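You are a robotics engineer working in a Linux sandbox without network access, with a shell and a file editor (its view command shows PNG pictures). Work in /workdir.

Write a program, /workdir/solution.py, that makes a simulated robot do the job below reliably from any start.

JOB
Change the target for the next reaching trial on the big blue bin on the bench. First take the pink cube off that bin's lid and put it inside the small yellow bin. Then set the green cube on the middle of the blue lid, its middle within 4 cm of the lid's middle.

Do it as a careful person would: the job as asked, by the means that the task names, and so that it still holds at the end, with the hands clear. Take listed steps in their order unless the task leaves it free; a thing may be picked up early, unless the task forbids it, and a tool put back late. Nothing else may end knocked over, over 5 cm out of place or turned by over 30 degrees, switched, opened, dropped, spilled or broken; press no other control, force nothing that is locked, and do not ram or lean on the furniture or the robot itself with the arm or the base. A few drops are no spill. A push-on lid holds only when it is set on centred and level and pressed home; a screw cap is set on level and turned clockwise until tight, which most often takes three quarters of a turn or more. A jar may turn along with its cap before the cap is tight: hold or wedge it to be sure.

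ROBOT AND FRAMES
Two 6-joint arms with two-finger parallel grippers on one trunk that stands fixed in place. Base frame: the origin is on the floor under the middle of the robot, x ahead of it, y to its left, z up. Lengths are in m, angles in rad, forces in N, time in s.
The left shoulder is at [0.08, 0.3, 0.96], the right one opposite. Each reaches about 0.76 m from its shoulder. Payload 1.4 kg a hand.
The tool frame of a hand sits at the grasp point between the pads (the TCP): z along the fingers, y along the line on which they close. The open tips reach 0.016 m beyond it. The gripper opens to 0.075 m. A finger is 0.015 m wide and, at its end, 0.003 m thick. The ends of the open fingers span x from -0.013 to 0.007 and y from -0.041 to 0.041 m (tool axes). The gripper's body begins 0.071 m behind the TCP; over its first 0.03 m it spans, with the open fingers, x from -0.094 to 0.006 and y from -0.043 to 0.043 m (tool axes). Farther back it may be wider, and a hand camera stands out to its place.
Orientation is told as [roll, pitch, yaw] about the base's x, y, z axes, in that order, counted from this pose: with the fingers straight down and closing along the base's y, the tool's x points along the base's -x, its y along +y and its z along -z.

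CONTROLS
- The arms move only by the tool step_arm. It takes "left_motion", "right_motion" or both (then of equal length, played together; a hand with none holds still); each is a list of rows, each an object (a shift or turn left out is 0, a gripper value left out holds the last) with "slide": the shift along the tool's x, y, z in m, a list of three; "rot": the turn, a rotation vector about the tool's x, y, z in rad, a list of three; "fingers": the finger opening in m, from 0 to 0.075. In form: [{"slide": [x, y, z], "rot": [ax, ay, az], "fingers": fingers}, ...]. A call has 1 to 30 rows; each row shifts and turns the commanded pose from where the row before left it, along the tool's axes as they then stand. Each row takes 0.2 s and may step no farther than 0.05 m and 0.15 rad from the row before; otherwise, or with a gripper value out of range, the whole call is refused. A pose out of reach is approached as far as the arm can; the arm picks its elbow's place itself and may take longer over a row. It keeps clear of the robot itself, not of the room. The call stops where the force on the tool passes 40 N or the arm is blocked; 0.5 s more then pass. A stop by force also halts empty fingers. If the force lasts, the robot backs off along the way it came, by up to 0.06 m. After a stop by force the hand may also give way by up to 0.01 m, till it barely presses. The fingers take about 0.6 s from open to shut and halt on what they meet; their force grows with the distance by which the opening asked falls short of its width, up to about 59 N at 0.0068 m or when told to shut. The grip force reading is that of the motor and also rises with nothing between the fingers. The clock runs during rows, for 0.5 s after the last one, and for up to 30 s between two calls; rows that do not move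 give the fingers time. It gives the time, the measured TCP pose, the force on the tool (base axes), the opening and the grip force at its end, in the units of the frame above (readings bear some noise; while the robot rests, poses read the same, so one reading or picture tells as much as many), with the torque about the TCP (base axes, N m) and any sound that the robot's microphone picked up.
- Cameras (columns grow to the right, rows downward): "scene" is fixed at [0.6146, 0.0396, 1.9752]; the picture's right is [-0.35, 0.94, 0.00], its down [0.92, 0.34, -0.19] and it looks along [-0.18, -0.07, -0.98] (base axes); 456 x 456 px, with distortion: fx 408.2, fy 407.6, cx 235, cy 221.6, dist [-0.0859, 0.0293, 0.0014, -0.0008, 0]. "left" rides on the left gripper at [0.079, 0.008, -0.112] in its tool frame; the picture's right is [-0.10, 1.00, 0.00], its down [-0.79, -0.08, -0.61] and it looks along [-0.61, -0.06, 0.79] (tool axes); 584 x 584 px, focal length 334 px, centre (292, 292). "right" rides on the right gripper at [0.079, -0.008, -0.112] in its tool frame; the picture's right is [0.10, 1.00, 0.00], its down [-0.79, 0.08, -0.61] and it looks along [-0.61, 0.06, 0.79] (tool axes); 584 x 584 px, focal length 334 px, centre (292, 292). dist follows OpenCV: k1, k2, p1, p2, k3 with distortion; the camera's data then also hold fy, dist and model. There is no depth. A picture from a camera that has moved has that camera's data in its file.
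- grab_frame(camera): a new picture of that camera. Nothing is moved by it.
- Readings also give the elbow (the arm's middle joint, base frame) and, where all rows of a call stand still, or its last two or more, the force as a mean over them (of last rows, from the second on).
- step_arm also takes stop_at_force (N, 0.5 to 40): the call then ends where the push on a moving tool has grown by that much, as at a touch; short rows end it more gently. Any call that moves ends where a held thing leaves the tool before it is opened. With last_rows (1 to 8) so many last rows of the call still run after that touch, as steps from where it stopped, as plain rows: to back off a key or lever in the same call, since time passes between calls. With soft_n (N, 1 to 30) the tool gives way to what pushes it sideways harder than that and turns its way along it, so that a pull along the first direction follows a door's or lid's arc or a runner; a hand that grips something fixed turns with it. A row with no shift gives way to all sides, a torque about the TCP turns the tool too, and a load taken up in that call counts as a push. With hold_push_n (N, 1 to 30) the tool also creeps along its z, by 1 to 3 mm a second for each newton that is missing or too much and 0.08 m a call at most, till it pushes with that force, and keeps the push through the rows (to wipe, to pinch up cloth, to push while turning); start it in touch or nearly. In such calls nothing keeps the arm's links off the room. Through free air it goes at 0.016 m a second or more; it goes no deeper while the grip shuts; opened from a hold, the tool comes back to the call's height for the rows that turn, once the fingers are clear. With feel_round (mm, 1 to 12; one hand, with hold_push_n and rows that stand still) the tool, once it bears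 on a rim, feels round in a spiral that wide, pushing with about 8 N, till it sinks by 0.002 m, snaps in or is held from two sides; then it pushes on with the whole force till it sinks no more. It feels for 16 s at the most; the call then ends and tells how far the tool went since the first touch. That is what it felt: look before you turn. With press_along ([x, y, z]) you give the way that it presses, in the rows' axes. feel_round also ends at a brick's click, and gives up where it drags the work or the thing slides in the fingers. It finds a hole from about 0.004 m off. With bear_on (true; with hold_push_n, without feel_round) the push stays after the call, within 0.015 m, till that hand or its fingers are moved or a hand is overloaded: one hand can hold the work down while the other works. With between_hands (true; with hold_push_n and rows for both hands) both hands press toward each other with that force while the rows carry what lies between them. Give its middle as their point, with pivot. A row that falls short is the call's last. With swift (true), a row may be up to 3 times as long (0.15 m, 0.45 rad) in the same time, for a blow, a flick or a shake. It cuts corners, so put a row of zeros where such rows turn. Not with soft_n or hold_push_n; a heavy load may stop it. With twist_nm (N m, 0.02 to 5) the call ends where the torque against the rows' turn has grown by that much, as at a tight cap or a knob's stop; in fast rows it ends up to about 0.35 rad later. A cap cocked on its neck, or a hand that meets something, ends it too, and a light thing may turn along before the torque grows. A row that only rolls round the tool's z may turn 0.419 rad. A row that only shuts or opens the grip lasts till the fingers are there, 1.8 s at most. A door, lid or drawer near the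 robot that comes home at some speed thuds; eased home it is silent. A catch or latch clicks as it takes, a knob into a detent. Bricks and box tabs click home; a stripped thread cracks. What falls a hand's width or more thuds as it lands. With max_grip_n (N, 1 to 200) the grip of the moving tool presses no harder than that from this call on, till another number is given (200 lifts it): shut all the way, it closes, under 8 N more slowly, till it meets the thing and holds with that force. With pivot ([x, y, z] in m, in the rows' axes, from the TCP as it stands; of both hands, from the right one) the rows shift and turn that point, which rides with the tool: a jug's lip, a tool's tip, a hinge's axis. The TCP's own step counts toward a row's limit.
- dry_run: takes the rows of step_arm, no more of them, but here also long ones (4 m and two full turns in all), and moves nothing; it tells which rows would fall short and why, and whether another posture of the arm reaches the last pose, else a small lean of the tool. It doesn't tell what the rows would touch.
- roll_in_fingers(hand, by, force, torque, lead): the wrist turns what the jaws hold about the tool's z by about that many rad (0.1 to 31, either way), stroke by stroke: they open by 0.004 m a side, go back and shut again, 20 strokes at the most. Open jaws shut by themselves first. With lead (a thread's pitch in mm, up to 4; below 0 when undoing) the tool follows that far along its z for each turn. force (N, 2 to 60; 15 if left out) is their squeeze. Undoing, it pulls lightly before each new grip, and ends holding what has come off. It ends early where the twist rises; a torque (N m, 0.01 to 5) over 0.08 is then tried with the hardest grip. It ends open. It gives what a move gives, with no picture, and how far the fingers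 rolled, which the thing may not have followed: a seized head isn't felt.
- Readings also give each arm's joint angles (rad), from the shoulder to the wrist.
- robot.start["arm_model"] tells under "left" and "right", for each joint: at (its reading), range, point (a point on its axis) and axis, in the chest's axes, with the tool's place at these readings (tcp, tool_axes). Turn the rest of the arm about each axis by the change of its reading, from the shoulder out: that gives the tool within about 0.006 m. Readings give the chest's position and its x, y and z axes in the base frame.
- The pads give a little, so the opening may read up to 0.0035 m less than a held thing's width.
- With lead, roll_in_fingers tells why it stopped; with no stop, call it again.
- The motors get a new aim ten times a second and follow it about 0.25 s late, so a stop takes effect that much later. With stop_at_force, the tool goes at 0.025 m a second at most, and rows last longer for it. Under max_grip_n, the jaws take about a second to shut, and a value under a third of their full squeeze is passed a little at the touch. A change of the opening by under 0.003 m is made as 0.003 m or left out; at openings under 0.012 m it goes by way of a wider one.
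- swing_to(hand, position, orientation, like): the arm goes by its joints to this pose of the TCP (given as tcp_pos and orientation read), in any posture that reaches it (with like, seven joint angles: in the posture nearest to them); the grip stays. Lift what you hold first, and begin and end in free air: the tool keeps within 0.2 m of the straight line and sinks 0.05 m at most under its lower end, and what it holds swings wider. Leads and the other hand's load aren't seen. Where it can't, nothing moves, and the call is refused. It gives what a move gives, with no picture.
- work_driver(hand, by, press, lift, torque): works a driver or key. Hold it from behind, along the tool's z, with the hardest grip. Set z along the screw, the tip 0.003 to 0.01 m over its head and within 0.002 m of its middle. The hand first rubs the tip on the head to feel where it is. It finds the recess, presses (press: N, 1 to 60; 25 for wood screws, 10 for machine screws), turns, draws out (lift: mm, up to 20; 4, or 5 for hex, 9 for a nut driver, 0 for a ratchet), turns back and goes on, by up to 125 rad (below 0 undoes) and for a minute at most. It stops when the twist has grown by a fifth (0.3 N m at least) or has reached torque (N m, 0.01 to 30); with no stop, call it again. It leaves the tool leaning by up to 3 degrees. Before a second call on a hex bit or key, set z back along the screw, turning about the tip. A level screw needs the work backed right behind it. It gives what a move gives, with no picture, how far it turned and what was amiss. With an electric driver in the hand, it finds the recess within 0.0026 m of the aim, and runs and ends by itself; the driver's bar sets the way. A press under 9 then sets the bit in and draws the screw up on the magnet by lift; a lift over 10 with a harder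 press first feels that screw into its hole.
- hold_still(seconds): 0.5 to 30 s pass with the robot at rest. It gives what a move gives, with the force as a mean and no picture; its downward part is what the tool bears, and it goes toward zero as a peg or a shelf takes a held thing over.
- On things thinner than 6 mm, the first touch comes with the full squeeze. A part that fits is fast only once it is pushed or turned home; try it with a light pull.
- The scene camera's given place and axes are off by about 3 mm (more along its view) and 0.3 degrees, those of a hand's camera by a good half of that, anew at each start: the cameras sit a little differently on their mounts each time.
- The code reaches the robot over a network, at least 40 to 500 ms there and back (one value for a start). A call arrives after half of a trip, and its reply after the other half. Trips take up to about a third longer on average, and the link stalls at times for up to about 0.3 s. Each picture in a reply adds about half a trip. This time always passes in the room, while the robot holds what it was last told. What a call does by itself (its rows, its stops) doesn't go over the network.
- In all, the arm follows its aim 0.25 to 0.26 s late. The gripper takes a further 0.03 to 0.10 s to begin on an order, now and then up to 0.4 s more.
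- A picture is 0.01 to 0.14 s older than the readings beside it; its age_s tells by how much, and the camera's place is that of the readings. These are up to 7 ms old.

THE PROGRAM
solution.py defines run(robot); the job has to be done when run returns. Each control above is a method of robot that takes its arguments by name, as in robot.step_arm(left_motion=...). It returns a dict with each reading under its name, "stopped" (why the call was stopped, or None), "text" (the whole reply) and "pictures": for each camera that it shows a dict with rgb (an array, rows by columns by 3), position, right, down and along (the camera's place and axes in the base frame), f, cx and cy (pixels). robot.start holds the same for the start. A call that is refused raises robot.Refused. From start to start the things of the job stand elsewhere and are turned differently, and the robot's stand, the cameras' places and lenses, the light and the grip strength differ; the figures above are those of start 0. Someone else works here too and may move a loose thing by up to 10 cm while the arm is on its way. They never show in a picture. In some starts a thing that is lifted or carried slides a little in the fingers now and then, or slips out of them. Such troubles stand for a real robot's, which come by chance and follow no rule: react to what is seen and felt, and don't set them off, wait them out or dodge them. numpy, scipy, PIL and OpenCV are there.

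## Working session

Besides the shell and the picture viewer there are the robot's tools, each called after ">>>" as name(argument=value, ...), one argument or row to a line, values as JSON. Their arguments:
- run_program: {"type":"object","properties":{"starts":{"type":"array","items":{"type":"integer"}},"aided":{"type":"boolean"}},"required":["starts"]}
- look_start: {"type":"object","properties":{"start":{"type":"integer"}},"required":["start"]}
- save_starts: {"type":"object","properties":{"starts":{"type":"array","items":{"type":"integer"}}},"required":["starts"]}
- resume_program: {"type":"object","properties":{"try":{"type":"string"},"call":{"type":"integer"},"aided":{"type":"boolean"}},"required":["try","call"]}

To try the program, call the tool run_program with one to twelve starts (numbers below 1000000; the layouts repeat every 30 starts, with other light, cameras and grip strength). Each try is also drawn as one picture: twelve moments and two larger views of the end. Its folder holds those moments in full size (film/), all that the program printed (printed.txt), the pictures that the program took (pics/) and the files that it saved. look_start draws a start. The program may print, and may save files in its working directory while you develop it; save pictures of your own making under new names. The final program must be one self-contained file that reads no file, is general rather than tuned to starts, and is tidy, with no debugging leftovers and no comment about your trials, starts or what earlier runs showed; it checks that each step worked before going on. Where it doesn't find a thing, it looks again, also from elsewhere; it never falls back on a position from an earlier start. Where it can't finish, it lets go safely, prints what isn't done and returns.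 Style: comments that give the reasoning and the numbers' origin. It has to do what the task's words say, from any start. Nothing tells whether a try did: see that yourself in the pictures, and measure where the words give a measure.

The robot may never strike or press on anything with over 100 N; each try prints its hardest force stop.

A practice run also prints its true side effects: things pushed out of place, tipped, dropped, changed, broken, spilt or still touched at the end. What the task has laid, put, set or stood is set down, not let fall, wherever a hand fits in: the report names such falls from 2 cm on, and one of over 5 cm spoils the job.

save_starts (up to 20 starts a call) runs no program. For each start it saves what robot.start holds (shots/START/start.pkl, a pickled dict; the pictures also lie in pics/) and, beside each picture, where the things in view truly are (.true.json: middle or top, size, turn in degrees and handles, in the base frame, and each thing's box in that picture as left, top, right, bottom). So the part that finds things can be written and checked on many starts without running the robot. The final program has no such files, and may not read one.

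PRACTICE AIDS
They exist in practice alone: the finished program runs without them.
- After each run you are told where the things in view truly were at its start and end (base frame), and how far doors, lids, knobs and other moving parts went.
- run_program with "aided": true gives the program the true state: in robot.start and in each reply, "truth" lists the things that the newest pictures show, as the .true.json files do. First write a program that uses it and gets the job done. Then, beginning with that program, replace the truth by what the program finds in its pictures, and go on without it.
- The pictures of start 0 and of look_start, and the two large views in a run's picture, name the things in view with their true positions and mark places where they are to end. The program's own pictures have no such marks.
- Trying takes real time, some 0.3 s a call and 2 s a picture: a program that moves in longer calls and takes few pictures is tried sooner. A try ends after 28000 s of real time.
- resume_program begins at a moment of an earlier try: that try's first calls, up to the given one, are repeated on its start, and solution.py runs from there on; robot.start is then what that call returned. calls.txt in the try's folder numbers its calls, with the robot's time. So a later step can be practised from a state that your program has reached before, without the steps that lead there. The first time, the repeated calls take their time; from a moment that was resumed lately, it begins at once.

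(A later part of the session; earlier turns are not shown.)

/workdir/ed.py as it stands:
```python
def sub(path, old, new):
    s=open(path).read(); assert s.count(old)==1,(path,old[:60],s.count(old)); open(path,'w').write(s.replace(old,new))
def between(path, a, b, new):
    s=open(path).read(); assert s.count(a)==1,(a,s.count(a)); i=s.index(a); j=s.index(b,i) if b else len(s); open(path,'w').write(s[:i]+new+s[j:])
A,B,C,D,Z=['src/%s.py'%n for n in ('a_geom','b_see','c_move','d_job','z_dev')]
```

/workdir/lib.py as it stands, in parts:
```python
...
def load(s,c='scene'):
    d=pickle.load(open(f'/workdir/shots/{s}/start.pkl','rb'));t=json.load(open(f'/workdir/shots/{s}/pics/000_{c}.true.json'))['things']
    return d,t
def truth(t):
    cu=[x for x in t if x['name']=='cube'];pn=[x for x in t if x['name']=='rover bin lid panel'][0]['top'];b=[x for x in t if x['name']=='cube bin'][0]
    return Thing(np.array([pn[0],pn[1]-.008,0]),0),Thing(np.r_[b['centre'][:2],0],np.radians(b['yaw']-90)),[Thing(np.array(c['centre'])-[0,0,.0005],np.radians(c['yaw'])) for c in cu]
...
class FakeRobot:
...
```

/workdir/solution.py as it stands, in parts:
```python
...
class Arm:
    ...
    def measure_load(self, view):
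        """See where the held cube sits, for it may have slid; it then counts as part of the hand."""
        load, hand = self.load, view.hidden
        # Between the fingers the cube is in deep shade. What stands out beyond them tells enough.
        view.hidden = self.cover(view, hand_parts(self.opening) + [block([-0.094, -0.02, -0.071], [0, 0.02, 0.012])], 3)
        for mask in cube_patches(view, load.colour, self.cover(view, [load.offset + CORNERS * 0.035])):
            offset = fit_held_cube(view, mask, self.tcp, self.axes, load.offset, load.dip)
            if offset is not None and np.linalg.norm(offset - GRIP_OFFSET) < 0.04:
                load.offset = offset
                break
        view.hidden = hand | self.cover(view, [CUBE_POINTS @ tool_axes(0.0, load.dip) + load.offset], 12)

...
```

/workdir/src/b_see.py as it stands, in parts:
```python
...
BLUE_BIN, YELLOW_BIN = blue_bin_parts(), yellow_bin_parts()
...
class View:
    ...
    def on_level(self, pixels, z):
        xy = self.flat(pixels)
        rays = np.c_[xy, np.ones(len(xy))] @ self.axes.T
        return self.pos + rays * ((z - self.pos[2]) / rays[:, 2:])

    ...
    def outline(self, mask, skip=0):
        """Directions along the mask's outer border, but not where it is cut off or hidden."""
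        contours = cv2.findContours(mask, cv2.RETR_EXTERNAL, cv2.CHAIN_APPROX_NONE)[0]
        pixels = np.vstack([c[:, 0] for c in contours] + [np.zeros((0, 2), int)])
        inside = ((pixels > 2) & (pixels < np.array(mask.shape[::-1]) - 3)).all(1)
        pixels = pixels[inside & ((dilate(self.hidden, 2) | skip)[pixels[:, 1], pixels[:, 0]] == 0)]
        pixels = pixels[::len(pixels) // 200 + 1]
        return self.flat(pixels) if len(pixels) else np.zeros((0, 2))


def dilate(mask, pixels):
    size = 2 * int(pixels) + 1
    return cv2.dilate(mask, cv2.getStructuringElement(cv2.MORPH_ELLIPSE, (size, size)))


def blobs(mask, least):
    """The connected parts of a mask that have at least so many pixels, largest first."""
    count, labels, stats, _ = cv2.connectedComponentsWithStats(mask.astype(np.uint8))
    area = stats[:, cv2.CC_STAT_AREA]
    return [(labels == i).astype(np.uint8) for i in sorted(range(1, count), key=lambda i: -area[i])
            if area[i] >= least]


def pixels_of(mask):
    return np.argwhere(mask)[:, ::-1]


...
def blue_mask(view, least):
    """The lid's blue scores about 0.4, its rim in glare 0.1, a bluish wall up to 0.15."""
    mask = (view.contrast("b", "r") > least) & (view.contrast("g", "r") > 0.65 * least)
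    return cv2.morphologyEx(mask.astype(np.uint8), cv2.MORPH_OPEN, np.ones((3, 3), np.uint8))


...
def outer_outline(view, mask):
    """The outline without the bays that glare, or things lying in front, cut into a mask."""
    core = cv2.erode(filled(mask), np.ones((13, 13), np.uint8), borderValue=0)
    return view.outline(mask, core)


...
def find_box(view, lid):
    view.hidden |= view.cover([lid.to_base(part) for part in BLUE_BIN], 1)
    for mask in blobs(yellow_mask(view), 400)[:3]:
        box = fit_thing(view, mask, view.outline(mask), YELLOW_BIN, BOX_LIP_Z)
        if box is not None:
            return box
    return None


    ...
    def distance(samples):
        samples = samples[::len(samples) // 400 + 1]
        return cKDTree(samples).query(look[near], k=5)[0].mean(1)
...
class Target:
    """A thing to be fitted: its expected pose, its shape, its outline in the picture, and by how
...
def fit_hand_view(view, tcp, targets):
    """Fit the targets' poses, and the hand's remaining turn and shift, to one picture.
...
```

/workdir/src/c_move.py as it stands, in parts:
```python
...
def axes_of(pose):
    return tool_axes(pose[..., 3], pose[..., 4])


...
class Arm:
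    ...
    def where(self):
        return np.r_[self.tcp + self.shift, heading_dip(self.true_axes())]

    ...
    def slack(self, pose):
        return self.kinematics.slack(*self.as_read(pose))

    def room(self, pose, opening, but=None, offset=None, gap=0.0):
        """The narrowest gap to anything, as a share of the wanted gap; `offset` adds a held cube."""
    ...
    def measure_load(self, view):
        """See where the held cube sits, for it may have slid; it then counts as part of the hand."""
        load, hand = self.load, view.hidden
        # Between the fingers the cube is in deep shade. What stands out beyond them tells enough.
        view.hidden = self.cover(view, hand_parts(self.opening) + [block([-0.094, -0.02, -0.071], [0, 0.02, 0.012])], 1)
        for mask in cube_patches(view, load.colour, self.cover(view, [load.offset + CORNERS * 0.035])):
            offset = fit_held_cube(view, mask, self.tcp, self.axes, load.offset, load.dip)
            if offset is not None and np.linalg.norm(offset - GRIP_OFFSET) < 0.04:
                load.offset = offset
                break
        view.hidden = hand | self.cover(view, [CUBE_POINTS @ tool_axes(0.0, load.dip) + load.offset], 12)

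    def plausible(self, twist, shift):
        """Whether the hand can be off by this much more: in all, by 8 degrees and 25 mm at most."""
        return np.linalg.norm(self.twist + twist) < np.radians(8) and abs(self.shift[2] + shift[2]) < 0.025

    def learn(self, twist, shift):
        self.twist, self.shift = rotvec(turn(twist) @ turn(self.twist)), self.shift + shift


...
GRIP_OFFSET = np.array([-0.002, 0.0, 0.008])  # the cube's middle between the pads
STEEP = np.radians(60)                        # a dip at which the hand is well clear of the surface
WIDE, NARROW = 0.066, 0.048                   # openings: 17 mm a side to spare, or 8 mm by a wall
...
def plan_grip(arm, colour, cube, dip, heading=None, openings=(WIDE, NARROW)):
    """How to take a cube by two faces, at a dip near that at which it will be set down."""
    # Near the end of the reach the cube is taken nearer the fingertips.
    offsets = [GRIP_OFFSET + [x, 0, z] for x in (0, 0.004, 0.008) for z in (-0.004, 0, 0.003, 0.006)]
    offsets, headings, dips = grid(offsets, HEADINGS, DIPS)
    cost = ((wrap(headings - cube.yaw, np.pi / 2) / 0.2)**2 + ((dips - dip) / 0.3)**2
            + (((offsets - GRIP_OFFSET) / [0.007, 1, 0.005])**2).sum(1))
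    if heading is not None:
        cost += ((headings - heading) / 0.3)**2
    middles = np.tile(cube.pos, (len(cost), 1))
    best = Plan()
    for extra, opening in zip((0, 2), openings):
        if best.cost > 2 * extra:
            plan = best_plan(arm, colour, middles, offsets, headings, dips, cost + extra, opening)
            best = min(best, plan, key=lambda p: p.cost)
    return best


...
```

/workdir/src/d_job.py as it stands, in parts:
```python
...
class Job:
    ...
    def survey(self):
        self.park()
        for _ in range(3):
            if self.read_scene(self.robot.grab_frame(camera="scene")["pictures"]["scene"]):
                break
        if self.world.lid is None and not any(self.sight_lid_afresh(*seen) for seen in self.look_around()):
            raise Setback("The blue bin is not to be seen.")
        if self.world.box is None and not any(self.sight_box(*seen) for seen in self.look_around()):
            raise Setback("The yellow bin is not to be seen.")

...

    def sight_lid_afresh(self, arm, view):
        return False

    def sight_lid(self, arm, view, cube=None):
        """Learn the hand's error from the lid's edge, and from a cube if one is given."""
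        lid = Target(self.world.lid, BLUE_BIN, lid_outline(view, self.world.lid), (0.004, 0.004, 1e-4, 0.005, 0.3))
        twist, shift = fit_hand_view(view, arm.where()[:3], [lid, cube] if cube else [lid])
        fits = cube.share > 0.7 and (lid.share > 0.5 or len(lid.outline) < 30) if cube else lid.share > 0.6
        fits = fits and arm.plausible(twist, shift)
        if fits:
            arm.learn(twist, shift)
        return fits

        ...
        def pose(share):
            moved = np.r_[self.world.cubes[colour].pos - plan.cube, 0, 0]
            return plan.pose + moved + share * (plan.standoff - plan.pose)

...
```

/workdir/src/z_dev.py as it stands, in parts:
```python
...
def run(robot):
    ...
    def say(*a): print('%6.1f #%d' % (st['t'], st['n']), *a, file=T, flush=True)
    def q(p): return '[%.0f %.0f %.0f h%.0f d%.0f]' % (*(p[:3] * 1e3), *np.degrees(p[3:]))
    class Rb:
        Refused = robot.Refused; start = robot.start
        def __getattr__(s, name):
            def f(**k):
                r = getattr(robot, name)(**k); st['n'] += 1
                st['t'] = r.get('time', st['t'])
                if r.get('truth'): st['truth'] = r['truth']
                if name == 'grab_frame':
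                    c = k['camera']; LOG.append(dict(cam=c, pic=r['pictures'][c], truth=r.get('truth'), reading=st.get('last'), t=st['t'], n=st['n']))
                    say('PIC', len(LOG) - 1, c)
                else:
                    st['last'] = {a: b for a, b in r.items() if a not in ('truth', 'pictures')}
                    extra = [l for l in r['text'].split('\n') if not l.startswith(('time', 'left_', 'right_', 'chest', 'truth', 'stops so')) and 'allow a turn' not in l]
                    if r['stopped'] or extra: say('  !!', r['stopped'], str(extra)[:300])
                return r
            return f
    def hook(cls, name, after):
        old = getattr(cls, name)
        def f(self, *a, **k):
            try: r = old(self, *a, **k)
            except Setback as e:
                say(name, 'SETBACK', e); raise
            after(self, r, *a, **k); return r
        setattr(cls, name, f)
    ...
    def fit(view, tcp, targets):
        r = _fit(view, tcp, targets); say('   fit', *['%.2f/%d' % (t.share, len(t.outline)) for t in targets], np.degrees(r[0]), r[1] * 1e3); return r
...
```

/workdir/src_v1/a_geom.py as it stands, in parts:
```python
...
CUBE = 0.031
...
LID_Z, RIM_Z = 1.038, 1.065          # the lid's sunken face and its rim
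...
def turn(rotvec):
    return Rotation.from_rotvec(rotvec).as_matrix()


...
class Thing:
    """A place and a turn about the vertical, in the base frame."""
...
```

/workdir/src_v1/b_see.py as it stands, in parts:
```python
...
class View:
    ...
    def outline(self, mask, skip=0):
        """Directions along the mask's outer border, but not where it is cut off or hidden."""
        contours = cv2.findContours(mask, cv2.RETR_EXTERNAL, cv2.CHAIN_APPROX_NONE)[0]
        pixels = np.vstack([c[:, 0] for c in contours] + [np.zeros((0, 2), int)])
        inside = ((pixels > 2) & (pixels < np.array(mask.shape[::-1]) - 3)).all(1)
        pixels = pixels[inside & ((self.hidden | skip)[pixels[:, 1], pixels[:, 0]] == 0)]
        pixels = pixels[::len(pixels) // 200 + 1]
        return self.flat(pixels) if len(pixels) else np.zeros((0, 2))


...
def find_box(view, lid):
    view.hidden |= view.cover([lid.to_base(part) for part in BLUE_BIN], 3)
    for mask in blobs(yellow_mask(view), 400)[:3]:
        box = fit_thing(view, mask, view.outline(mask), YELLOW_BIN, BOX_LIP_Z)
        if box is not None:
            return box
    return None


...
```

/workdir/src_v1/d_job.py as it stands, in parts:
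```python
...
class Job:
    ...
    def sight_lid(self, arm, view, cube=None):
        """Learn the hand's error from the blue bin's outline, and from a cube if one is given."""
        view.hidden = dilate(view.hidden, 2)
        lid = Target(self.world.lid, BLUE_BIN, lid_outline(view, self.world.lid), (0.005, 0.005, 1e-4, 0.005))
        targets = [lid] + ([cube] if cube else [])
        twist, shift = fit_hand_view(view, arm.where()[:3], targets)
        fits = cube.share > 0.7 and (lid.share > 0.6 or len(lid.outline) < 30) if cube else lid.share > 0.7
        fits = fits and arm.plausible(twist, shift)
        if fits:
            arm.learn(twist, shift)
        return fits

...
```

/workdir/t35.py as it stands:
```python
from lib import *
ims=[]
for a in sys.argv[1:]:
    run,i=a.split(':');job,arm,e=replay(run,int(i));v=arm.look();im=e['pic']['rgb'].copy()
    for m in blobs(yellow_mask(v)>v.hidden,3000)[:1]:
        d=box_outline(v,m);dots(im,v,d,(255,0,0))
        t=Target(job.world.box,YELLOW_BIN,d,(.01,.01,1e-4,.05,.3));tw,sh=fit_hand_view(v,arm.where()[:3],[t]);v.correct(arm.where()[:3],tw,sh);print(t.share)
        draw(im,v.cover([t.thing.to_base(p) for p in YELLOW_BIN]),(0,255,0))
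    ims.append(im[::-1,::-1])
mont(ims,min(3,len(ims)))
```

View /tmp/a.png

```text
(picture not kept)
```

```bash
cd /workdir && python - <<'EOF'
from ed import *
sub(B,"((self.hidden | skip)[pixels[:, 1], pixels[:, 0]] == 0)","((dilate(self.hidden, 2) | skip)[pixels[:, 1], pixels[:, 0]] == 0)")
s=open(D).read(); print(s.count("        view.hidden = dilate(view.hidden, 2)\n")); open(D,'w').write(s.replace("        view.hidden = dilate(view.hidden, 2)\n",""))
sub(C,"[0, 0.02, 0.012])], 3)","[0, 0.02, 0.012])], 1)")
sub(B,"for part in BLUE_BIN], 3)\n    for mask in blobs(yellow_mask","for part in BLUE_BIN], 1)\n    for mask in blobs(yellow_mask")
EOF
grep -n "hidden" src/d_job.py; sed -i 's/;v.hidden=dilate(v.hidden,2)//' t35.py t34.py; python t35.py 010_start2:10 010_start2:11 010_start20:12
grep -h "PICKED\|held" runs/010_start{1,6,25}/trace.txt | cut -c1-60 | grep -A1 PICKED | grep -v '^--' | paste - -
cat > t36.py <<'EOF'
from lib import *
d,t=load(1);job=Job(FakeRobot(d));w=job.world;w.lid,w.box,cs=truth(t)
for arm in job.arms[::-1]:
  for y in (-.03,):
    for x in np.arange(.58,.65,.005):
        c=Thing(np.array([x,y,LID_Z+CUBE/2]),0.);w.cubes={'pink':c}
        p=plan_grip(arm,'pink',c,STEEP)
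        if np.isfinite(p.cost): print(arm.side,'%.3f cost %.1f'%(x,p.cost),np.degrees(p.pose[3:]),'off',axes_of(p.pose).T@(c.pos-p.pose[:3])*1e3,'slack %.1f room %.2f'%(arm.slack(p.pose)*1e3,arm.room(p.pose,p.opening,'pink')),p.opening)
EOF
python t36.py
```

```text
2
84:            near = view.cover([around]) > view.hidden
122:        hand, view.hidden = view.hidden, view.hidden | view.cover([guess.to_base(CUBE_POINTS)], 8) | dilate(mask, 5)
124:        view.hidden = hand
156:        for mask in blobs(yellow_mask(view) > view.hidden, 3000)[:2]:
1.0
1.0
1.0
 202.3 #54 PICKED pink [-1.9 -0.  16.3]	 205.3 #56    held [ 0.1  0.  13.5]
 246.6 #73 PICKED pink [-0.4 -0.   8.5]	 252.3 #75    held [-3.1  0.   6.8]
 296.1 #92 PICKED green [ 3.6 -0.   9.9]	 299.1 #94    held [-0.3 -0.  11.8]
  37.3 #12 PICKED pink [-1.6 -0.  13.1]	  40.1 #14    held [-1.  0.  2.]
  84.2 #32 PICKED pink [0.2 0.  9.5]	  89.5 #34    held [-1.5  0.   3.8]
 134.9 #51 PICKED green [ 2.9  0.  10.2]	 138.0 #53    held [-0.6 -0.   9.4]
  34.5 #12 PICKED pink [-1.5 -0.  16.8]	  37.5 #14    held [-4.9  0.  12.6]
  80.6 #31 PICKED pink [-2.   0.   6.3]	  86.3 #33    held [-0.9 -0.   0.6]
 133.1 #51 PICKED green [ 0.8 -0.   8. ]	 136.2 #53    held [-0.8  0.  10.9]
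right 0.580 cost 2.3 [ 0. 38.] off [-2.  0. 11.] slack 13.1 room 1.47 0.066
right 0.585 cost 2.3 [ 5. 38.] off [-2.  0. 11.] slack 16.2 room 1.46 0.066
right 0.590 cost 2.8 [ 0. 36.] off [-2.  0. 11.] slack 14.6 room 1.13 0.066
right 0.595 cost 4.8 [ 0. 36.] off [-2.  0. 14.] slack 11.9 room 1.00 0.066
right 0.600 cost 10.0 [ 0. 36.] off [-2.  0. 14.] slack 8.6 room 0.62 0.066
right 0.605 cost 24.3 [55. 34.] off [2. 0. 8.] slack 5.2 room 0.38 0.066
left 0.580 cost 3.5 [-5. 32.] off [-2. -0. 11.] slack 12.8 room 1.44 0.066
left 0.585 cost 4.7 [-5. 32.] off [-2. -0. 11.] slack 9.6 room 1.09 0.066
left 0.590 cost 6.7 [-5. 30.] off [-2.  0. 14.] slack 15.4 room 0.88 0.066
left 0.595 cost 12.1 [-5. 30.] off [-2.  0. 14.] slack 12.2 room 0.50 0.066
```

```bash
cd /workdir && python - <<'EOF'
from ed import *
sub(C,"for x in (0, 0.004, 0.008) for z in (-0.004, 0, 0.003, 0.006)]","for x in (0, 0.004, 0.008, 0.012) for z in (-0.004, 0, 0.003, 0.006, 0.009, 0.012)]")
EOF
time python t36.py; cat > t37.py <<'EOF'
from lib import *
d,t=load(1);job=Job(FakeRobot(d));w=job.world;w.lid,w.box,cs=truth(t)
print('    ',' '.join('%4d'%x for x in np.arange(500,720,15)))
for y in np.arange(.05,-.36,-.04):
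    row=[]
    for x in np.arange(.5,.72,.015):
        c=Thing(np.array([x,y,LID_Z+CUBE/2]),0.);w.cubes={'pink':c}
        row.append(min(plan_grip(a,'pink',c,STEEP,openings=[WIDE]).cost for a in job.arms))
    print('%4d'%(y*1e3),' '.join('%4.0f'%c for c in row),flush=True)
EOF
time python t37.py
```

```text
right 0.580 cost 2.3 [ 0. 38.] off [-2.  0. 11.] slack 13.1 room 1.47 0.066
right 0.585 cost 2.3 [ 5. 38.] off [-2.  0. 11.] slack 16.2 room 1.46 0.066
right 0.590 cost 2.8 [ 0. 36.] off [-2.  0. 11.] slack 14.6 room 1.13 0.066
right 0.595 cost 4.8 [ 0. 36.] off [-2.  0. 14.] slack 11.9 room 1.00 0.066
right 0.600 cost 8.8 [ 0. 34.] off [-2.  0. 17.] slack 17.5 room 0.76 0.066
right 0.605 cost 13.2 [ 0. 34.] off [-2.  0. 20.] slack 14.9 room 0.63 0.066
left 0.580 cost 3.5 [-5. 32.] off [-2. -0. 11.] slack 12.8 room 1.44 0.066
left 0.585 cost 4.7 [-5. 32.] off [-2. -0. 11.] slack 9.6 room 1.09 0.066
left 0.590 cost 6.7 [-5. 30.] off [-2.  0. 14.] slack 15.4 room 0.88 0.066
left 0.595 cost 10.4 [-5. 30.] off [-2.  0. 17.] slack 13.2 room 0.72 0.066
left 0.600 cost 14.6 [-10.  32.] off [-2. -0. 20.] slack 9.8 room 0.66 0.066
      500  515  530  545  560  575  590  605  620  635  650  665  680  695  710
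  50  inf  inf   11   14   18   21   23   26  inf  inf  inf  inf  inf  inf  inf
  10   10    2    2    2    2    2    4   10   13   17  inf  inf  inf  inf  inf
 -30    9    1    1    2    2    2    3   13  inf  inf  inf  inf  inf  inf  inf
 -69    4    1    1    1    1    2    2   12  inf   19   17   22  inf  inf  inf
-110    2    1    1    1    1    1    1    6   16   15   12   13   21  inf  inf
-150    2    1    1    1    1    1    1    3    9   12    9    8   13  inf  inf
-190    2    0    0    1    1    1    1    2    5    9    8    6    9   16  inf
-230    2    1    0    0    1    1    1    1    4    6    7    4    6   13  inf
-270    2    0    0    0    1    1    1    1    3    5    6    4    5   11   21
-310    2    1    0    0    1    1    1    1    2    5    6    4    5   11   20
-350    2    0    0    0    1    1    1    1    3    6    7    5    6   12   21
real	0m4.012s
user	0m3.643s
sys	0m0.416s

real	0m36.388s
user	0m32.559s
sys	0m3.987s
```

```bash
cd /workdir && cut -c1-175 runs/010_start6/trace.txt | sed -n '7,32p' | grep -v PIC; for s in 2 25 15 20 1 6 5 9; do grep -h "PICKED\|held" runs/010_start$s/trace.txt | grep -A1 PICKED | grep -v '^--' | paste - - | sed 's/.*PICKED//; s/\t.*held/ -> /' | tr '\n' ';'; echo; done
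```

```text
  10.8 #3 CHOOSE pink right cost 9.2 [590 -32 1060 h5 d36] relay (array([ 543.2,  -13.2, 1038. ,    0. ]), -15)
  15.1 #4 right fingers 0.066 -> 66.0 0.1
  22.1 #5 right go [555 -35 1121 h5 d30] err [-0.9 -1.2  4.4] [-0.4 -0.5] F [2.4 2.  2.4] op 66.0 sl 25
  22.1 #6    fit 0.96/136 1.00/75 [-5.8  1.9 -0. ] [ -0.4  -1.  -11.8]
  22.1 #6    learn [-5.8  1.9 -0. ] [ -0.4  -1.  -11.8] => [-5.8  1.9 -0. ] [ -0.4  -1.  -11.8]
  22.1 #6    cube pink True [ 603.6  -26.6 1054.2] -5 in tool [22.8 11.6 73.8] vs truth [3.6 3.4 0.2] yaw -5
  25.5 #7 right go [555 -33 1117 h3 d31] [556 -27 1121 h0 d30] err [ 0.2 -1.7  3.4] [ 0.3 -0.1] F [-4.7 -4.5 -4.2] op 66.0 sl 20
  27.6 #8 right go [574 -27 1091 h0 d33] err [-2.6 -0.8  5.2] [ 0.2 -0.6] F [-3.6 -2.3 -3. ] op 66.0 sl 17
  27.6 #9    fit 0.81/135 1.00/78 [ 0.4  0.  -0. ] [-0.   1.  -0.7]
  27.6 #9    learn [ 0.4  0.  -0. ] [-0.   1.  -0.7] => [-5.4  1.9 -0.1] [ -0.4   0.1 -12.6]
  27.6 #9    cube pink True [ 604.1  -28.2 1054.7] -9 in tool [16.7 -2.1 49.9] vs truth [4.1 1.8 0.7] yaw -9
  30.8 #10 right go [592 -28 1061 h0 d36] err [ 1.   1.  -0.2] [ 0.1 -0.1] F [-7.7 -4.4 -4.5] op 66.0 sl 12
  34.7 #11 right fingers 0.0 -> 30.6 14.2
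  37.3 #12 right go [556 -27 1121 h0 d30] err [ 2.   0.  -8.7] [-0.2  1.3] F [5.6 3.5 3.8] op 30.6 sl 19
  40.1 #13 right go [516 -10 1113 h-9 d29] [488 1 1114 h-15 d28] err [-0.6 -0.6  2.8] [0.2 0.1] F [-3.7 -6.4 -4.5] op 30.6 sl 17
  40.1 #14    held [-1.  0.  2.]
  40.1 #14    fit 0.88/125 [-0.7 -1.6  0.2] [ 0.8 -1.5 -1.2]
  40.1 #14    learn [-0.7 -1.6  0.2] [ 0.8 -1.5 -1.2] => [-6.   0.3  0.1] [  0.3  -1.5 -13.8]
  42.8 #15 right go [526 -8 1075 h-15 d28] err [-3.9 -0.9  6.9] [-0.1 -0.8] F [-1.6  0.   1.8] op 30.6 sl 24
  42.8 #16    held [-0.6 -0.  -0.1]
  45.5 #17 right go [543 -13 1055 h-15 d28] err [-0.  -0.4  0. ] [-0.2  0.3] F [2.9 3.  2.8] op 30.6 sl 29
 pink [-1.3 -0.  11.8] ->  [-0. -0. 12.]; pink [-0.4  0.   7.6] ->  [ 2.3 -0.  -0.5]; pink [-4.7 -0.   6.5] ->  [ 1.9 -0.   0.7]; green [ 4.7  0.  11. ] ->  [ 2.6 -0.  10.2];
 pink [-1.5 -0.  16.8] ->  [-4.9  0.  12.6]; pink [-2.   0.   6.3] ->  [-0.9 -0.   0.6]; green [ 0.8 -0.   8. ] ->  [-0.8  0.  10.9];
 pink [-1.9  0.  16.2] ->  [ 1.3 -0.  15.8]; pink [-2.4 -0.  10.2] ->  [-1.5  0.   3.8]; green [-4.1 -0.   6.9] ->  [-5.2 -0.  13.4];
 pink [-10.3   0.    8.3] ->  [-0.6 -0.  14. ]; pink [-4.  -0.   8.1] ->  [0.2 0.  4.7]; pink [-3.7 -0.   9.9] ->  [3. 0. 8.]; pink [-3.2 -0.   9.5] ->  [2.1 0.  8.5]; pink [ 0.6 -0.  11.8] ->  [ 4.5  0.  12. ]; green [-0.9 -0.   6.1] ->  [-2.8 -0.   8.7];
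 pink [-1.9 -0.  16.3] ->  [ 0.1  0.  13.5]; pink [-0.4 -0.   8.5] ->  [-3.1  0.   6.8]; green [ 3.6 -0.   9.9] ->  [-0.3 -0.  11.8];
 pink [-1.6 -0.  13.1] ->  [-1.  0.  2.]; pink [0.2 0.  9.5] ->  [-1.5  0.   3.8]; green [ 2.9  0.  10.2] ->  [-0.6 -0.   9.4];
 pink [-8.5 -0.  10.5] ->  [-3.5  0.  10.9]; pink [-1.5  0.  11.1] ->  [0.1 0.  6.6]; green [ 1.  -0.   8.4] ->  [-1.5  0.   9.2];
 pink [-1.9  0.  11.3] ->  [ 3.2  0.  10.9]; pink [-3.6 -0.   9.8] ->  [ 3.4 -0.   8.3]; green [0.3 0.  9.9] ->  [-2.3  0.  10.3];
```

```bash
cd /workdir && python - <<'EOF'
from ed import *
sub(C,"for z in (-0.004, 0, 0.003, 0.006, 0.009, 0.012)]","for z in np.arange(-0.003, 0.016, 0.003)]")
sub(C,"""    offsets = [GRIP_OFFSET + [x, 0, z] for x in (0, 0.004, 0.008, 0.012) for z in np.arange(-0.003, 0.016, 0.003)]
""","""    offsets = [GRIP_OFFSET + np.array([x, 0, z]) / 1000 for x in range(0, 13, 4) for z in range(-3, 16, 3)]
""")
between(D,'    def sight_lid_afresh','    def sight_lid(','''    def search_lid(self, arm, view):
        """Find the blue bin anywhere in a hand's picture; tell whether it is there."""
        for mask in blobs(blue_mask(view, 0.18) > view.hidden, 20000)[:1]:
            seen = view.on_level(pixels_of(mask)[::50], RIM_Z)
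            reach = np.linalg.norm(seen - view.pos, axis=1)
            # A pixel covers an area of the lid that grows with the cube of its distance.
            middle = np.average(seen, 0, reach**3 * (reach < 0.7) + 1e-9) * [1, 1, 0]
            outline, fits = outer_outline(view, mask), []
            for yaw in np.radians([0, 45, 90, 135]):
                lid = Target(Thing(middle, yaw), BLUE_BIN, outline, (0.1, 0.1, 1e-4, 0.4, 0.3))
                fits.append((lid, *fit_hand_view(view, arm.where()[:3], [lid])))
            lid, twist, shift = max(fits, key=lambda fit: fit[0].share)
            if lid.share > 0.75 and len(outline) > 80 and arm.plausible(twist, shift):
                arm.learn(twist, shift)
                self.world.lid = lid.thing
                return True
        return False

''')
sub(D,'self.sight_lid_afresh(*seen)','self.search_lid(*seen)')
sub(Z,'''    class Rb:
        Refused = robot.Refused; start = robot.start
        def __getattr__(s, name):
            def f(**k):
                r = getattr(robot, name)(**k); st['n'] += 1
''','''    mode = MODES.get('%.4f' % robot.start['pictures']['scene']['position'][0], {}); say('mode', mode)
    def blind(pics):
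        if mode.get('blind') and 'scene' in pics: pics['scene'] = dict(pics['scene'], rgb=np.full_like(pics['scene']['rgb'], 128))
    blind(robot.start['pictures'])
    class Rb:
        Refused = robot.Refused; start = robot.start
        def __getattr__(s, name):
            def f(**k):
                r = getattr(robot, name)(**k); st['n'] += 1
                blind(r.get('pictures') or {})
''')
sub(Z,'''    J = []
''','''    hook(Job, 'search_lid', lambda j, r, a, v: say('   lid', r, *((j.world.lid.pos * 1e3, '%.1f' % np.degrees(j.world.lid.yaw)) if r else ())))
    _send = Arm.send
    def send(a, rows, **o):
        d = mode.get('drop')
        if d and a.load and a.load.colour == d[0] and len(rows) > 6:
            p, R = a.tcp.copy(), a.axes.copy()
            for i, row in enumerate(rows):
                p = p + R @ row.get('slide', [0, 0, 0]); R = R @ turn(row.get('rot', [0, 0, 0]))
                if eval(d[1], dict(globals(), p=p, w=a.world)):
                    say('FORCED DROP at', p * 1e3); mode.pop('drop')
                    rows = rows[:i + 1] + [{'fingers': 0.05}, {}, {'fingers': 0.0}, {}, {}]
                    l, a.load = a.load, None; _send(a, rows); a.load = l; a.aim = a.tcp, a.axes
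                    return _send(a, [{}])
        return _send(a, rows, **o)
    Arm.send = send
    _choose = Job.choose
    def choose(j, c):
        d = mode.get('stale')
        if d and d[0] == c: j.world.cubes[c].pos += d[1]; j.world.cubes[c].yaw += d[2]; mode.pop('stale')
        return _choose(j, c)
    Job.choose = choose
    _mb = Job.measure_box
    def mb(j, a):
        d = mode.pop('box', None)
        if d: j.world.box = Thing(j.world.box.pos + d[0], j.world.box.yaw + d[1])
        return _mb(j, a)
    Job.measure_box = mb
    J = []
''')
EOF
cat > modes.py <<'EOF'
import pickle,sys
M=eval(sys.argv[1]) if len(sys.argv)>1 else {}
out={'%.4f'%pickle.load(open(f'/workdir/shots/{s}/start.pkl','rb'))['pictures']['scene']['position'][0]:m for s,m in M.items()}
print('\nMODES =',repr(out))
EOF
cat > build.sh <<'EOF'
#!/bin/bash
cd /workdir
cat src/a_geom.py src/b_see.py src/c_move.py src/d_job.py > solution.py
[ "$1" = dev ] && { cat src/z_dev.py; python modes.py "${2:-{\}}"; } >> solution.py
python -c "import ast;ast.parse(open('/workdir/solution.py').read())"; wc -l solution.py
EOF
./build.sh dev; tail -1 solution.py
```

```text
1399 solution.py
MODES = {}
```

>>> run_program(
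  starts=[7,8,10,12,13,14,16,17,18,19],
  aided=true,
)

```text
start 7: the program ran to its end; ended at 151 s after 57 calls; force stops 0; side effects: none; picture: runs/011_start7/film.png
truly, at the start (base frame, m): cube middle [0.6, -0.03, 1.054], turned 0.0 degrees; cube bin middle [0.588, 0.302, 0.822], turned 107.0 degrees; cube middle [0.57, -0.25, 1.054], turned 0.0 degrees; rover bin lid panel top [0.66, -0.192, 1.035], turned 0.0 degrees; cube middle [0.54, 0.255, 0.779], turned -153.0 degrees; cube middle [0.597, 0.273, 0.779], turned -175.0 degrees; rover bin middle [0.66, -0.2, 0.91], turned 0.0 degrees; rover bin lid middle [0.66, -0.2, 1.049], turned 0.0 degrees
truly, at the end (base frame, m): cube middle [0.644, 0.319, 0.779], turned 4.0 degrees; cube bin middle [0.588, 0.302, 0.822], turned 107.0 degrees; cube middle [0.656, -0.202, 1.05], turned 24.0 degrees; rover bin lid panel top [0.66, -0.192, 1.035], turned 0.0 degrees; cube middle [0.522, 0.313, 0.779], turned -142.0 degrees
Done: the pink cube is in the yellow bin and the green one on the middle of the lid.

start 8: the program ran to its end; ended at 143 s after 57 calls; force stops 0; side effects: none; picture: runs/011_start8/film.png
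truly, at the start (base frame, m): cube middle [0.6, -0.03, 1.054], turned 0.0 degrees; cube bin middle [0.591, 0.293, 0.822], turned 108.0 degrees; cube middle [0.57, -0.25, 1.054], turned 0.0 degrees; rover bin lid panel top [0.66, -0.192, 1.035], turned 0.0 degrees; cube middle [0.525, 0.303, 0.779], turned -141.0 degrees; cube middle [0.543, 0.246, 0.779], turned -152.0 degrees; cube middle [0.6, 0.264, 0.779], turned -174.0 degrees; rover bin middle [0.66, -0.2, 0.91], turned 0.0 degrees; rover bin lid middle [0.66, -0.2, 1.049], turned 0.0 degrees
truly, at the end (base frame, m): cube middle [0.651, 0.3, 0.779], turned 2.0 degrees; cube bin middle [0.591, 0.293, 0.822], turned 108.0 degrees; cube middle [0.654, -0.21, 1.05], turned 25.0 degrees; rover bin lid panel top [0.66, -0.192, 1.035], turned 0.0 degrees
Done: the pink cube is in the yellow bin and the green one on the middle of the lid.

start 10: the program ran to its end; ended at 155 s after 65 calls; force stops 0; side effects: none; picture: runs/011_start10/film.png
truly, at the start (base frame, m): cube middle [0.55, -0.03, 1.054], turned 0.0 degrees; cube bin middle [0.54, 0.352, 0.822], turned 101.0 degrees; cube middle [0.52, -0.25, 1.054], turned 0.0 degrees; rover bin lid panel top [0.61, -0.192, 1.035], turned 0.0 degrees; cube middle [0.487, 0.311, 0.779], turned -159.0 degrees; cube middle [0.475, 0.369, 0.779], turned -148.0 degrees; cube middle [0.546, 0.323, 0.779], turned 179.0 degrees
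truly, at the end (base frame, m): cube middle [0.602, 0.364, 0.779], turned 93.0 degrees; cube bin middle [0.54, 0.352, 0.822], turned 102.0 degrees; cube middle [0.61, -0.202, 1.05], turned 14.0 degrees; rover bin lid panel top [0.61, -0.192, 1.035], turned 0.0 degrees; cube middle [0.475, 0.369, 0.779], turned -147.0 degrees; cube middle [0.487, 0.311, 0.779], turned -158.0 degrees; rover bin lid middle [0.61, -0.2, 1.049], turned 0.0 degrees
Done: the pink cube is in the yellow bin and the green one on the middle of the lid.

start 12: the program ran to its end; ended at 98 s after 41 calls; force stops 0; side effects: none; picture: runs/011_start12/film.png
truly, at the start (base frame, m): cube middle [0.55, 0.02, 1.054], turned 0.0 degrees; cube bin middle [0.533, 0.367, 0.822], turned 95.0 degrees; cube middle [0.52, -0.2, 1.054], turned 0.0 degrees; rover bin lid panel top [0.61, -0.142, 1.035], turned 0.0 degrees; cube middle [0.476, 0.331, 0.779], turned -165.0 degrees; cube middle [0.47, 0.391, 0.779], turned -154.0 degrees; cube middle [0.536, 0.337, 0.779], turned 173.0 degrees
truly, at the end (base frame, m): cube middle [0.586, 0.38, 0.779], turned 0.0 degrees; cube bin middle [0.533, 0.367, 0.822], turned 95.0 degrees; cube middle [0.599, -0.154, 1.05], turned 10.0 degrees; rover bin lid panel top [0.61, -0.142, 1.035], turned 0.0 degrees; cube middle [0.47, 0.391, 0.779], turned -154.0 degrees; cube middle [0.476, 0.331, 0.779], turned -165.0 degrees; cube middle [0.536, 0.337, 0.779], turned 173.0 degrees
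Done: the pink cube is in the yellow bin and the green one on the middle of the lid.

start 13: the program ran to its end; ended at 154 s after 60 calls; force stops 0; side effects: none; picture: runs/011_start13/film.png
truly, at the start (base frame, m): cube middle [0.6, -0.03, 1.054], turned 0.0 degrees; cube bin middle [0.592, 0.29, 0.822], turned 117.0 degrees; cube middle [0.57, -0.25, 1.054], turned 0.0 degrees; rover bin lid panel top [0.66, -0.192, 1.035], turned 0.0 degrees; cube middle [0.525, 0.289, 0.779], turned -132.0 degrees; cube middle [0.553, 0.236, 0.779], turned -143.0 degrees; cube middle [0.606, 0.263, 0.779], turned -165.0 degrees; rover bin middle [0.66, -0.2, 0.91], turned 0.0 degrees; rover bin lid middle [0.66, -0.2, 1.049], turned 0.0 degrees
truly, at the end (base frame, m): cube middle [0.656, 0.317, 0.779], turned 105.0 degrees; cube bin middle [0.592, 0.29, 0.822], turned 117.0 degrees; cube middle [0.647, -0.206, 1.05], turned 25.0 degrees; rover bin lid panel top [0.66, -0.192, 1.035], turned 0.0 degrees
Done: the pink cube is in the yellow bin and the green one on the middle of the lid.

start 14: the program ran to its end; ended at 147 s after 60 calls; force stops 0; side effects: none; picture: runs/011_start14/film.png
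truly, at the start (base frame, m): cube middle [0.6, -0.03, 1.054], turned 0.0 degrees; cube bin middle [0.591, 0.294, 0.822], turned 88.0 degrees; cube middle [0.57, -0.25, 1.054], turned 0.0 degrees; rover bin lid panel top [0.66, -0.192, 1.035], turned 0.0 degrees; cube middle [0.53, 0.266, 0.779], turned -172.0 degrees; cube middle [0.59, 0.264, 0.779], turned 166.0 degrees; rover bin middle [0.66, -0.2, 0.91], turned 0.0 degrees; rover bin lid middle [0.66, -0.2, 1.049], turned 0.0 degrees
truly, at the end (base frame, m): cube middle [0.654, 0.293, 0.779], turned 79.0 degrees; cube bin middle [0.591, 0.294, 0.822], turned 88.0 degrees; cube middle [0.643, -0.209, 1.05], turned 26.0 degrees; rover bin lid panel top [0.66, -0.192, 1.035], turned 0.0 degrees; cube middle [0.532, 0.326, 0.779], turned -161.0 degrees
Done: the pink cube is in the yellow bin and the green one on the middle of the lid.

start 16: the program ran to its end; ended at 148 s after 61 calls; force stops 0; side effects: none; picture: runs/011_start16/film.png
truly, at the start (base frame, m): cube middle [0.6, -0.03, 1.054], turned 0.0 degrees; cube bin middle [0.604, 0.243, 0.822], turned 84.0 degrees; cube middle [0.57, -0.25, 1.054], turned 0.0 degrees; rover bin lid panel top [0.66, -0.192, 1.035], turned 0.0 degrees; cube middle [0.548, 0.279, 0.779], turned -165.0 degrees; cube middle [0.541, 0.22, 0.779], turned -176.0 degrees; cube middle [0.601, 0.213, 0.779], turned 162.0 degrees; rover bin middle [0.66, -0.2, 0.91], turned 0.0 degrees; rover bin lid middle [0.66, -0.2, 1.049], turned 0.0 degrees
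truly, at the end (base frame, m): cube middle [0.663, 0.23, 0.779], turned -21.0 degrees; cube bin middle [0.604, 0.243, 0.822], turned 84.0 degrees; cube middle [0.66, -0.203, 1.05], turned 21.0 degrees; rover bin lid panel top [0.66, -0.192, 1.035], turned 0.0 degrees
Done: the pink cube is in the yellow bin and the green one on the middle of the lid.

start 17: the program ran to its end; ended at 260 s after 106 calls; force stops 0; side effects: none; picture: runs/011_start17/film.png
truly, at the start (base frame, m): cube middle [0.55, -0.08, 1.054], turned 0.0 degrees; cube bin middle [0.543, 0.289, 0.822], turned 80.0 degrees; cube middle [0.52, -0.3, 1.054], turned 0.0 degrees; rover bin lid panel top [0.61, -0.242, 1.035], turned 0.0 degrees; cube middle [0.479, 0.27, 0.779], turned -180.0 degrees; cube middle [0.489, 0.329, 0.779], turned -169.0 degrees; cube middle [0.538, 0.259, 0.779], turned 158.0 degrees; rover bin lid middle [0.61, -0.25, 1.049], turned 0.0 degrees
truly, at the end (base frame, m): cube middle [0.601, 0.283, 0.779], turned 71.0 degrees; cube bin middle [0.543, 0.289, 0.822], turned 80.0 degrees; cube middle [0.609, -0.253, 1.05], turned -9.0 degrees; rover bin lid panel top [0.61, -0.242, 1.035], turned 0.0 degrees; rover bin lid middle [0.61, -0.25, 1.049], turned 0.0 degrees; cube middle [0.489, 0.329, 0.779], turned -169.0 degrees; cube middle [0.479, 0.27, 0.779], turned -180.0 degrees; rover bin middle [0.61, -0.25, 0.91], turned 0.0 degrees
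The pink cube is not where it was seen.
Done: the pink cube is in the yellow bin and the green one on the middle of the lid.

start 18: the program ran to its end; ended at 143 s after 64 calls; force stops 0; side effects: none; picture: runs/011_start18/film.png
truly, at the start (base frame, m): cube middle [0.55, -0.08, 1.054], turned 0.0 degrees; cube bin middle [0.537, 0.251, 0.822], turned 102.0 degrees; cube middle [0.52, -0.3, 1.054], turned 0.0 degrees; rover bin lid panel top [0.61, -0.242, 1.035], turned 0.0 degrees; cube middle [0.472, 0.268, 0.779], turned -147.0 degrees; cube middle [0.484, 0.209, 0.779], turned -158.0 degrees; cube middle [0.543, 0.222, 0.779], turned 180.0 degrees; rover bin lid middle [0.61, -0.25, 1.049], turned 0.0 degrees; rover bin middle [0.61, -0.25, 0.91], turned 0.0 degrees
truly, at the end (base frame, m): cube middle [0.597, 0.264, 0.779], turned 94.0 degrees; cube bin middle [0.537, 0.251, 0.822], turned 102.0 degrees; cube middle [0.61, -0.248, 1.05], turned 0.0 degrees; rover bin lid panel top [0.61, -0.242, 1.035], turned 0.0 degrees; rover bin lid middle [0.61, -0.25, 1.049], turned 0.0 degrees; cube middle [0.472, 0.268, 0.779], turned -147.0 degrees
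Done: the pink cube is in the yellow bin and the green one on the middle of the lid.

start 19: the program ran to its end; ended at 170 s after 62 calls; force stops 0; side effects: none; picture: runs/011_start19/film.png
truly, at the start (base frame, m): cube middle [0.55, -0.08, 1.054], turned 0.0 degrees; cube bin middle [0.547, 0.183, 0.822], turned 78.0 degrees; cube middle [0.52, -0.3, 1.054], turned 0.0 degrees; rover bin lid panel top [0.61, -0.242, 1.035], turned 0.0 degrees; cube middle [0.495, 0.225, 0.779], turned -171.0 degrees; cube middle [0.482, 0.166, 0.779], turned 178.0 degrees; cube middle [0.541, 0.154, 0.779], turned 156.0 degrees; rover bin lid middle [0.61, -0.25, 1.049], turned 0.0 degrees
truly, at the end (base frame, m): cube middle [0.611, 0.171, 0.779], turned 65.0 degrees; cube bin middle [0.547, 0.183, 0.822], turned 78.0 degrees; cube middle [0.606, -0.249, 1.05], turned 1.0 degrees; rover bin lid panel top [0.61, -0.242, 1.035], turned 0.0 degrees; rover bin lid middle [0.61, -0.25, 1.049], turned 0.0 degrees; rover bin middle [0.61, -0.25, 0.91], turned 0.0 degrees
Done: the pink cube is in the yellow bin and the green one on the middle of the lid.
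```

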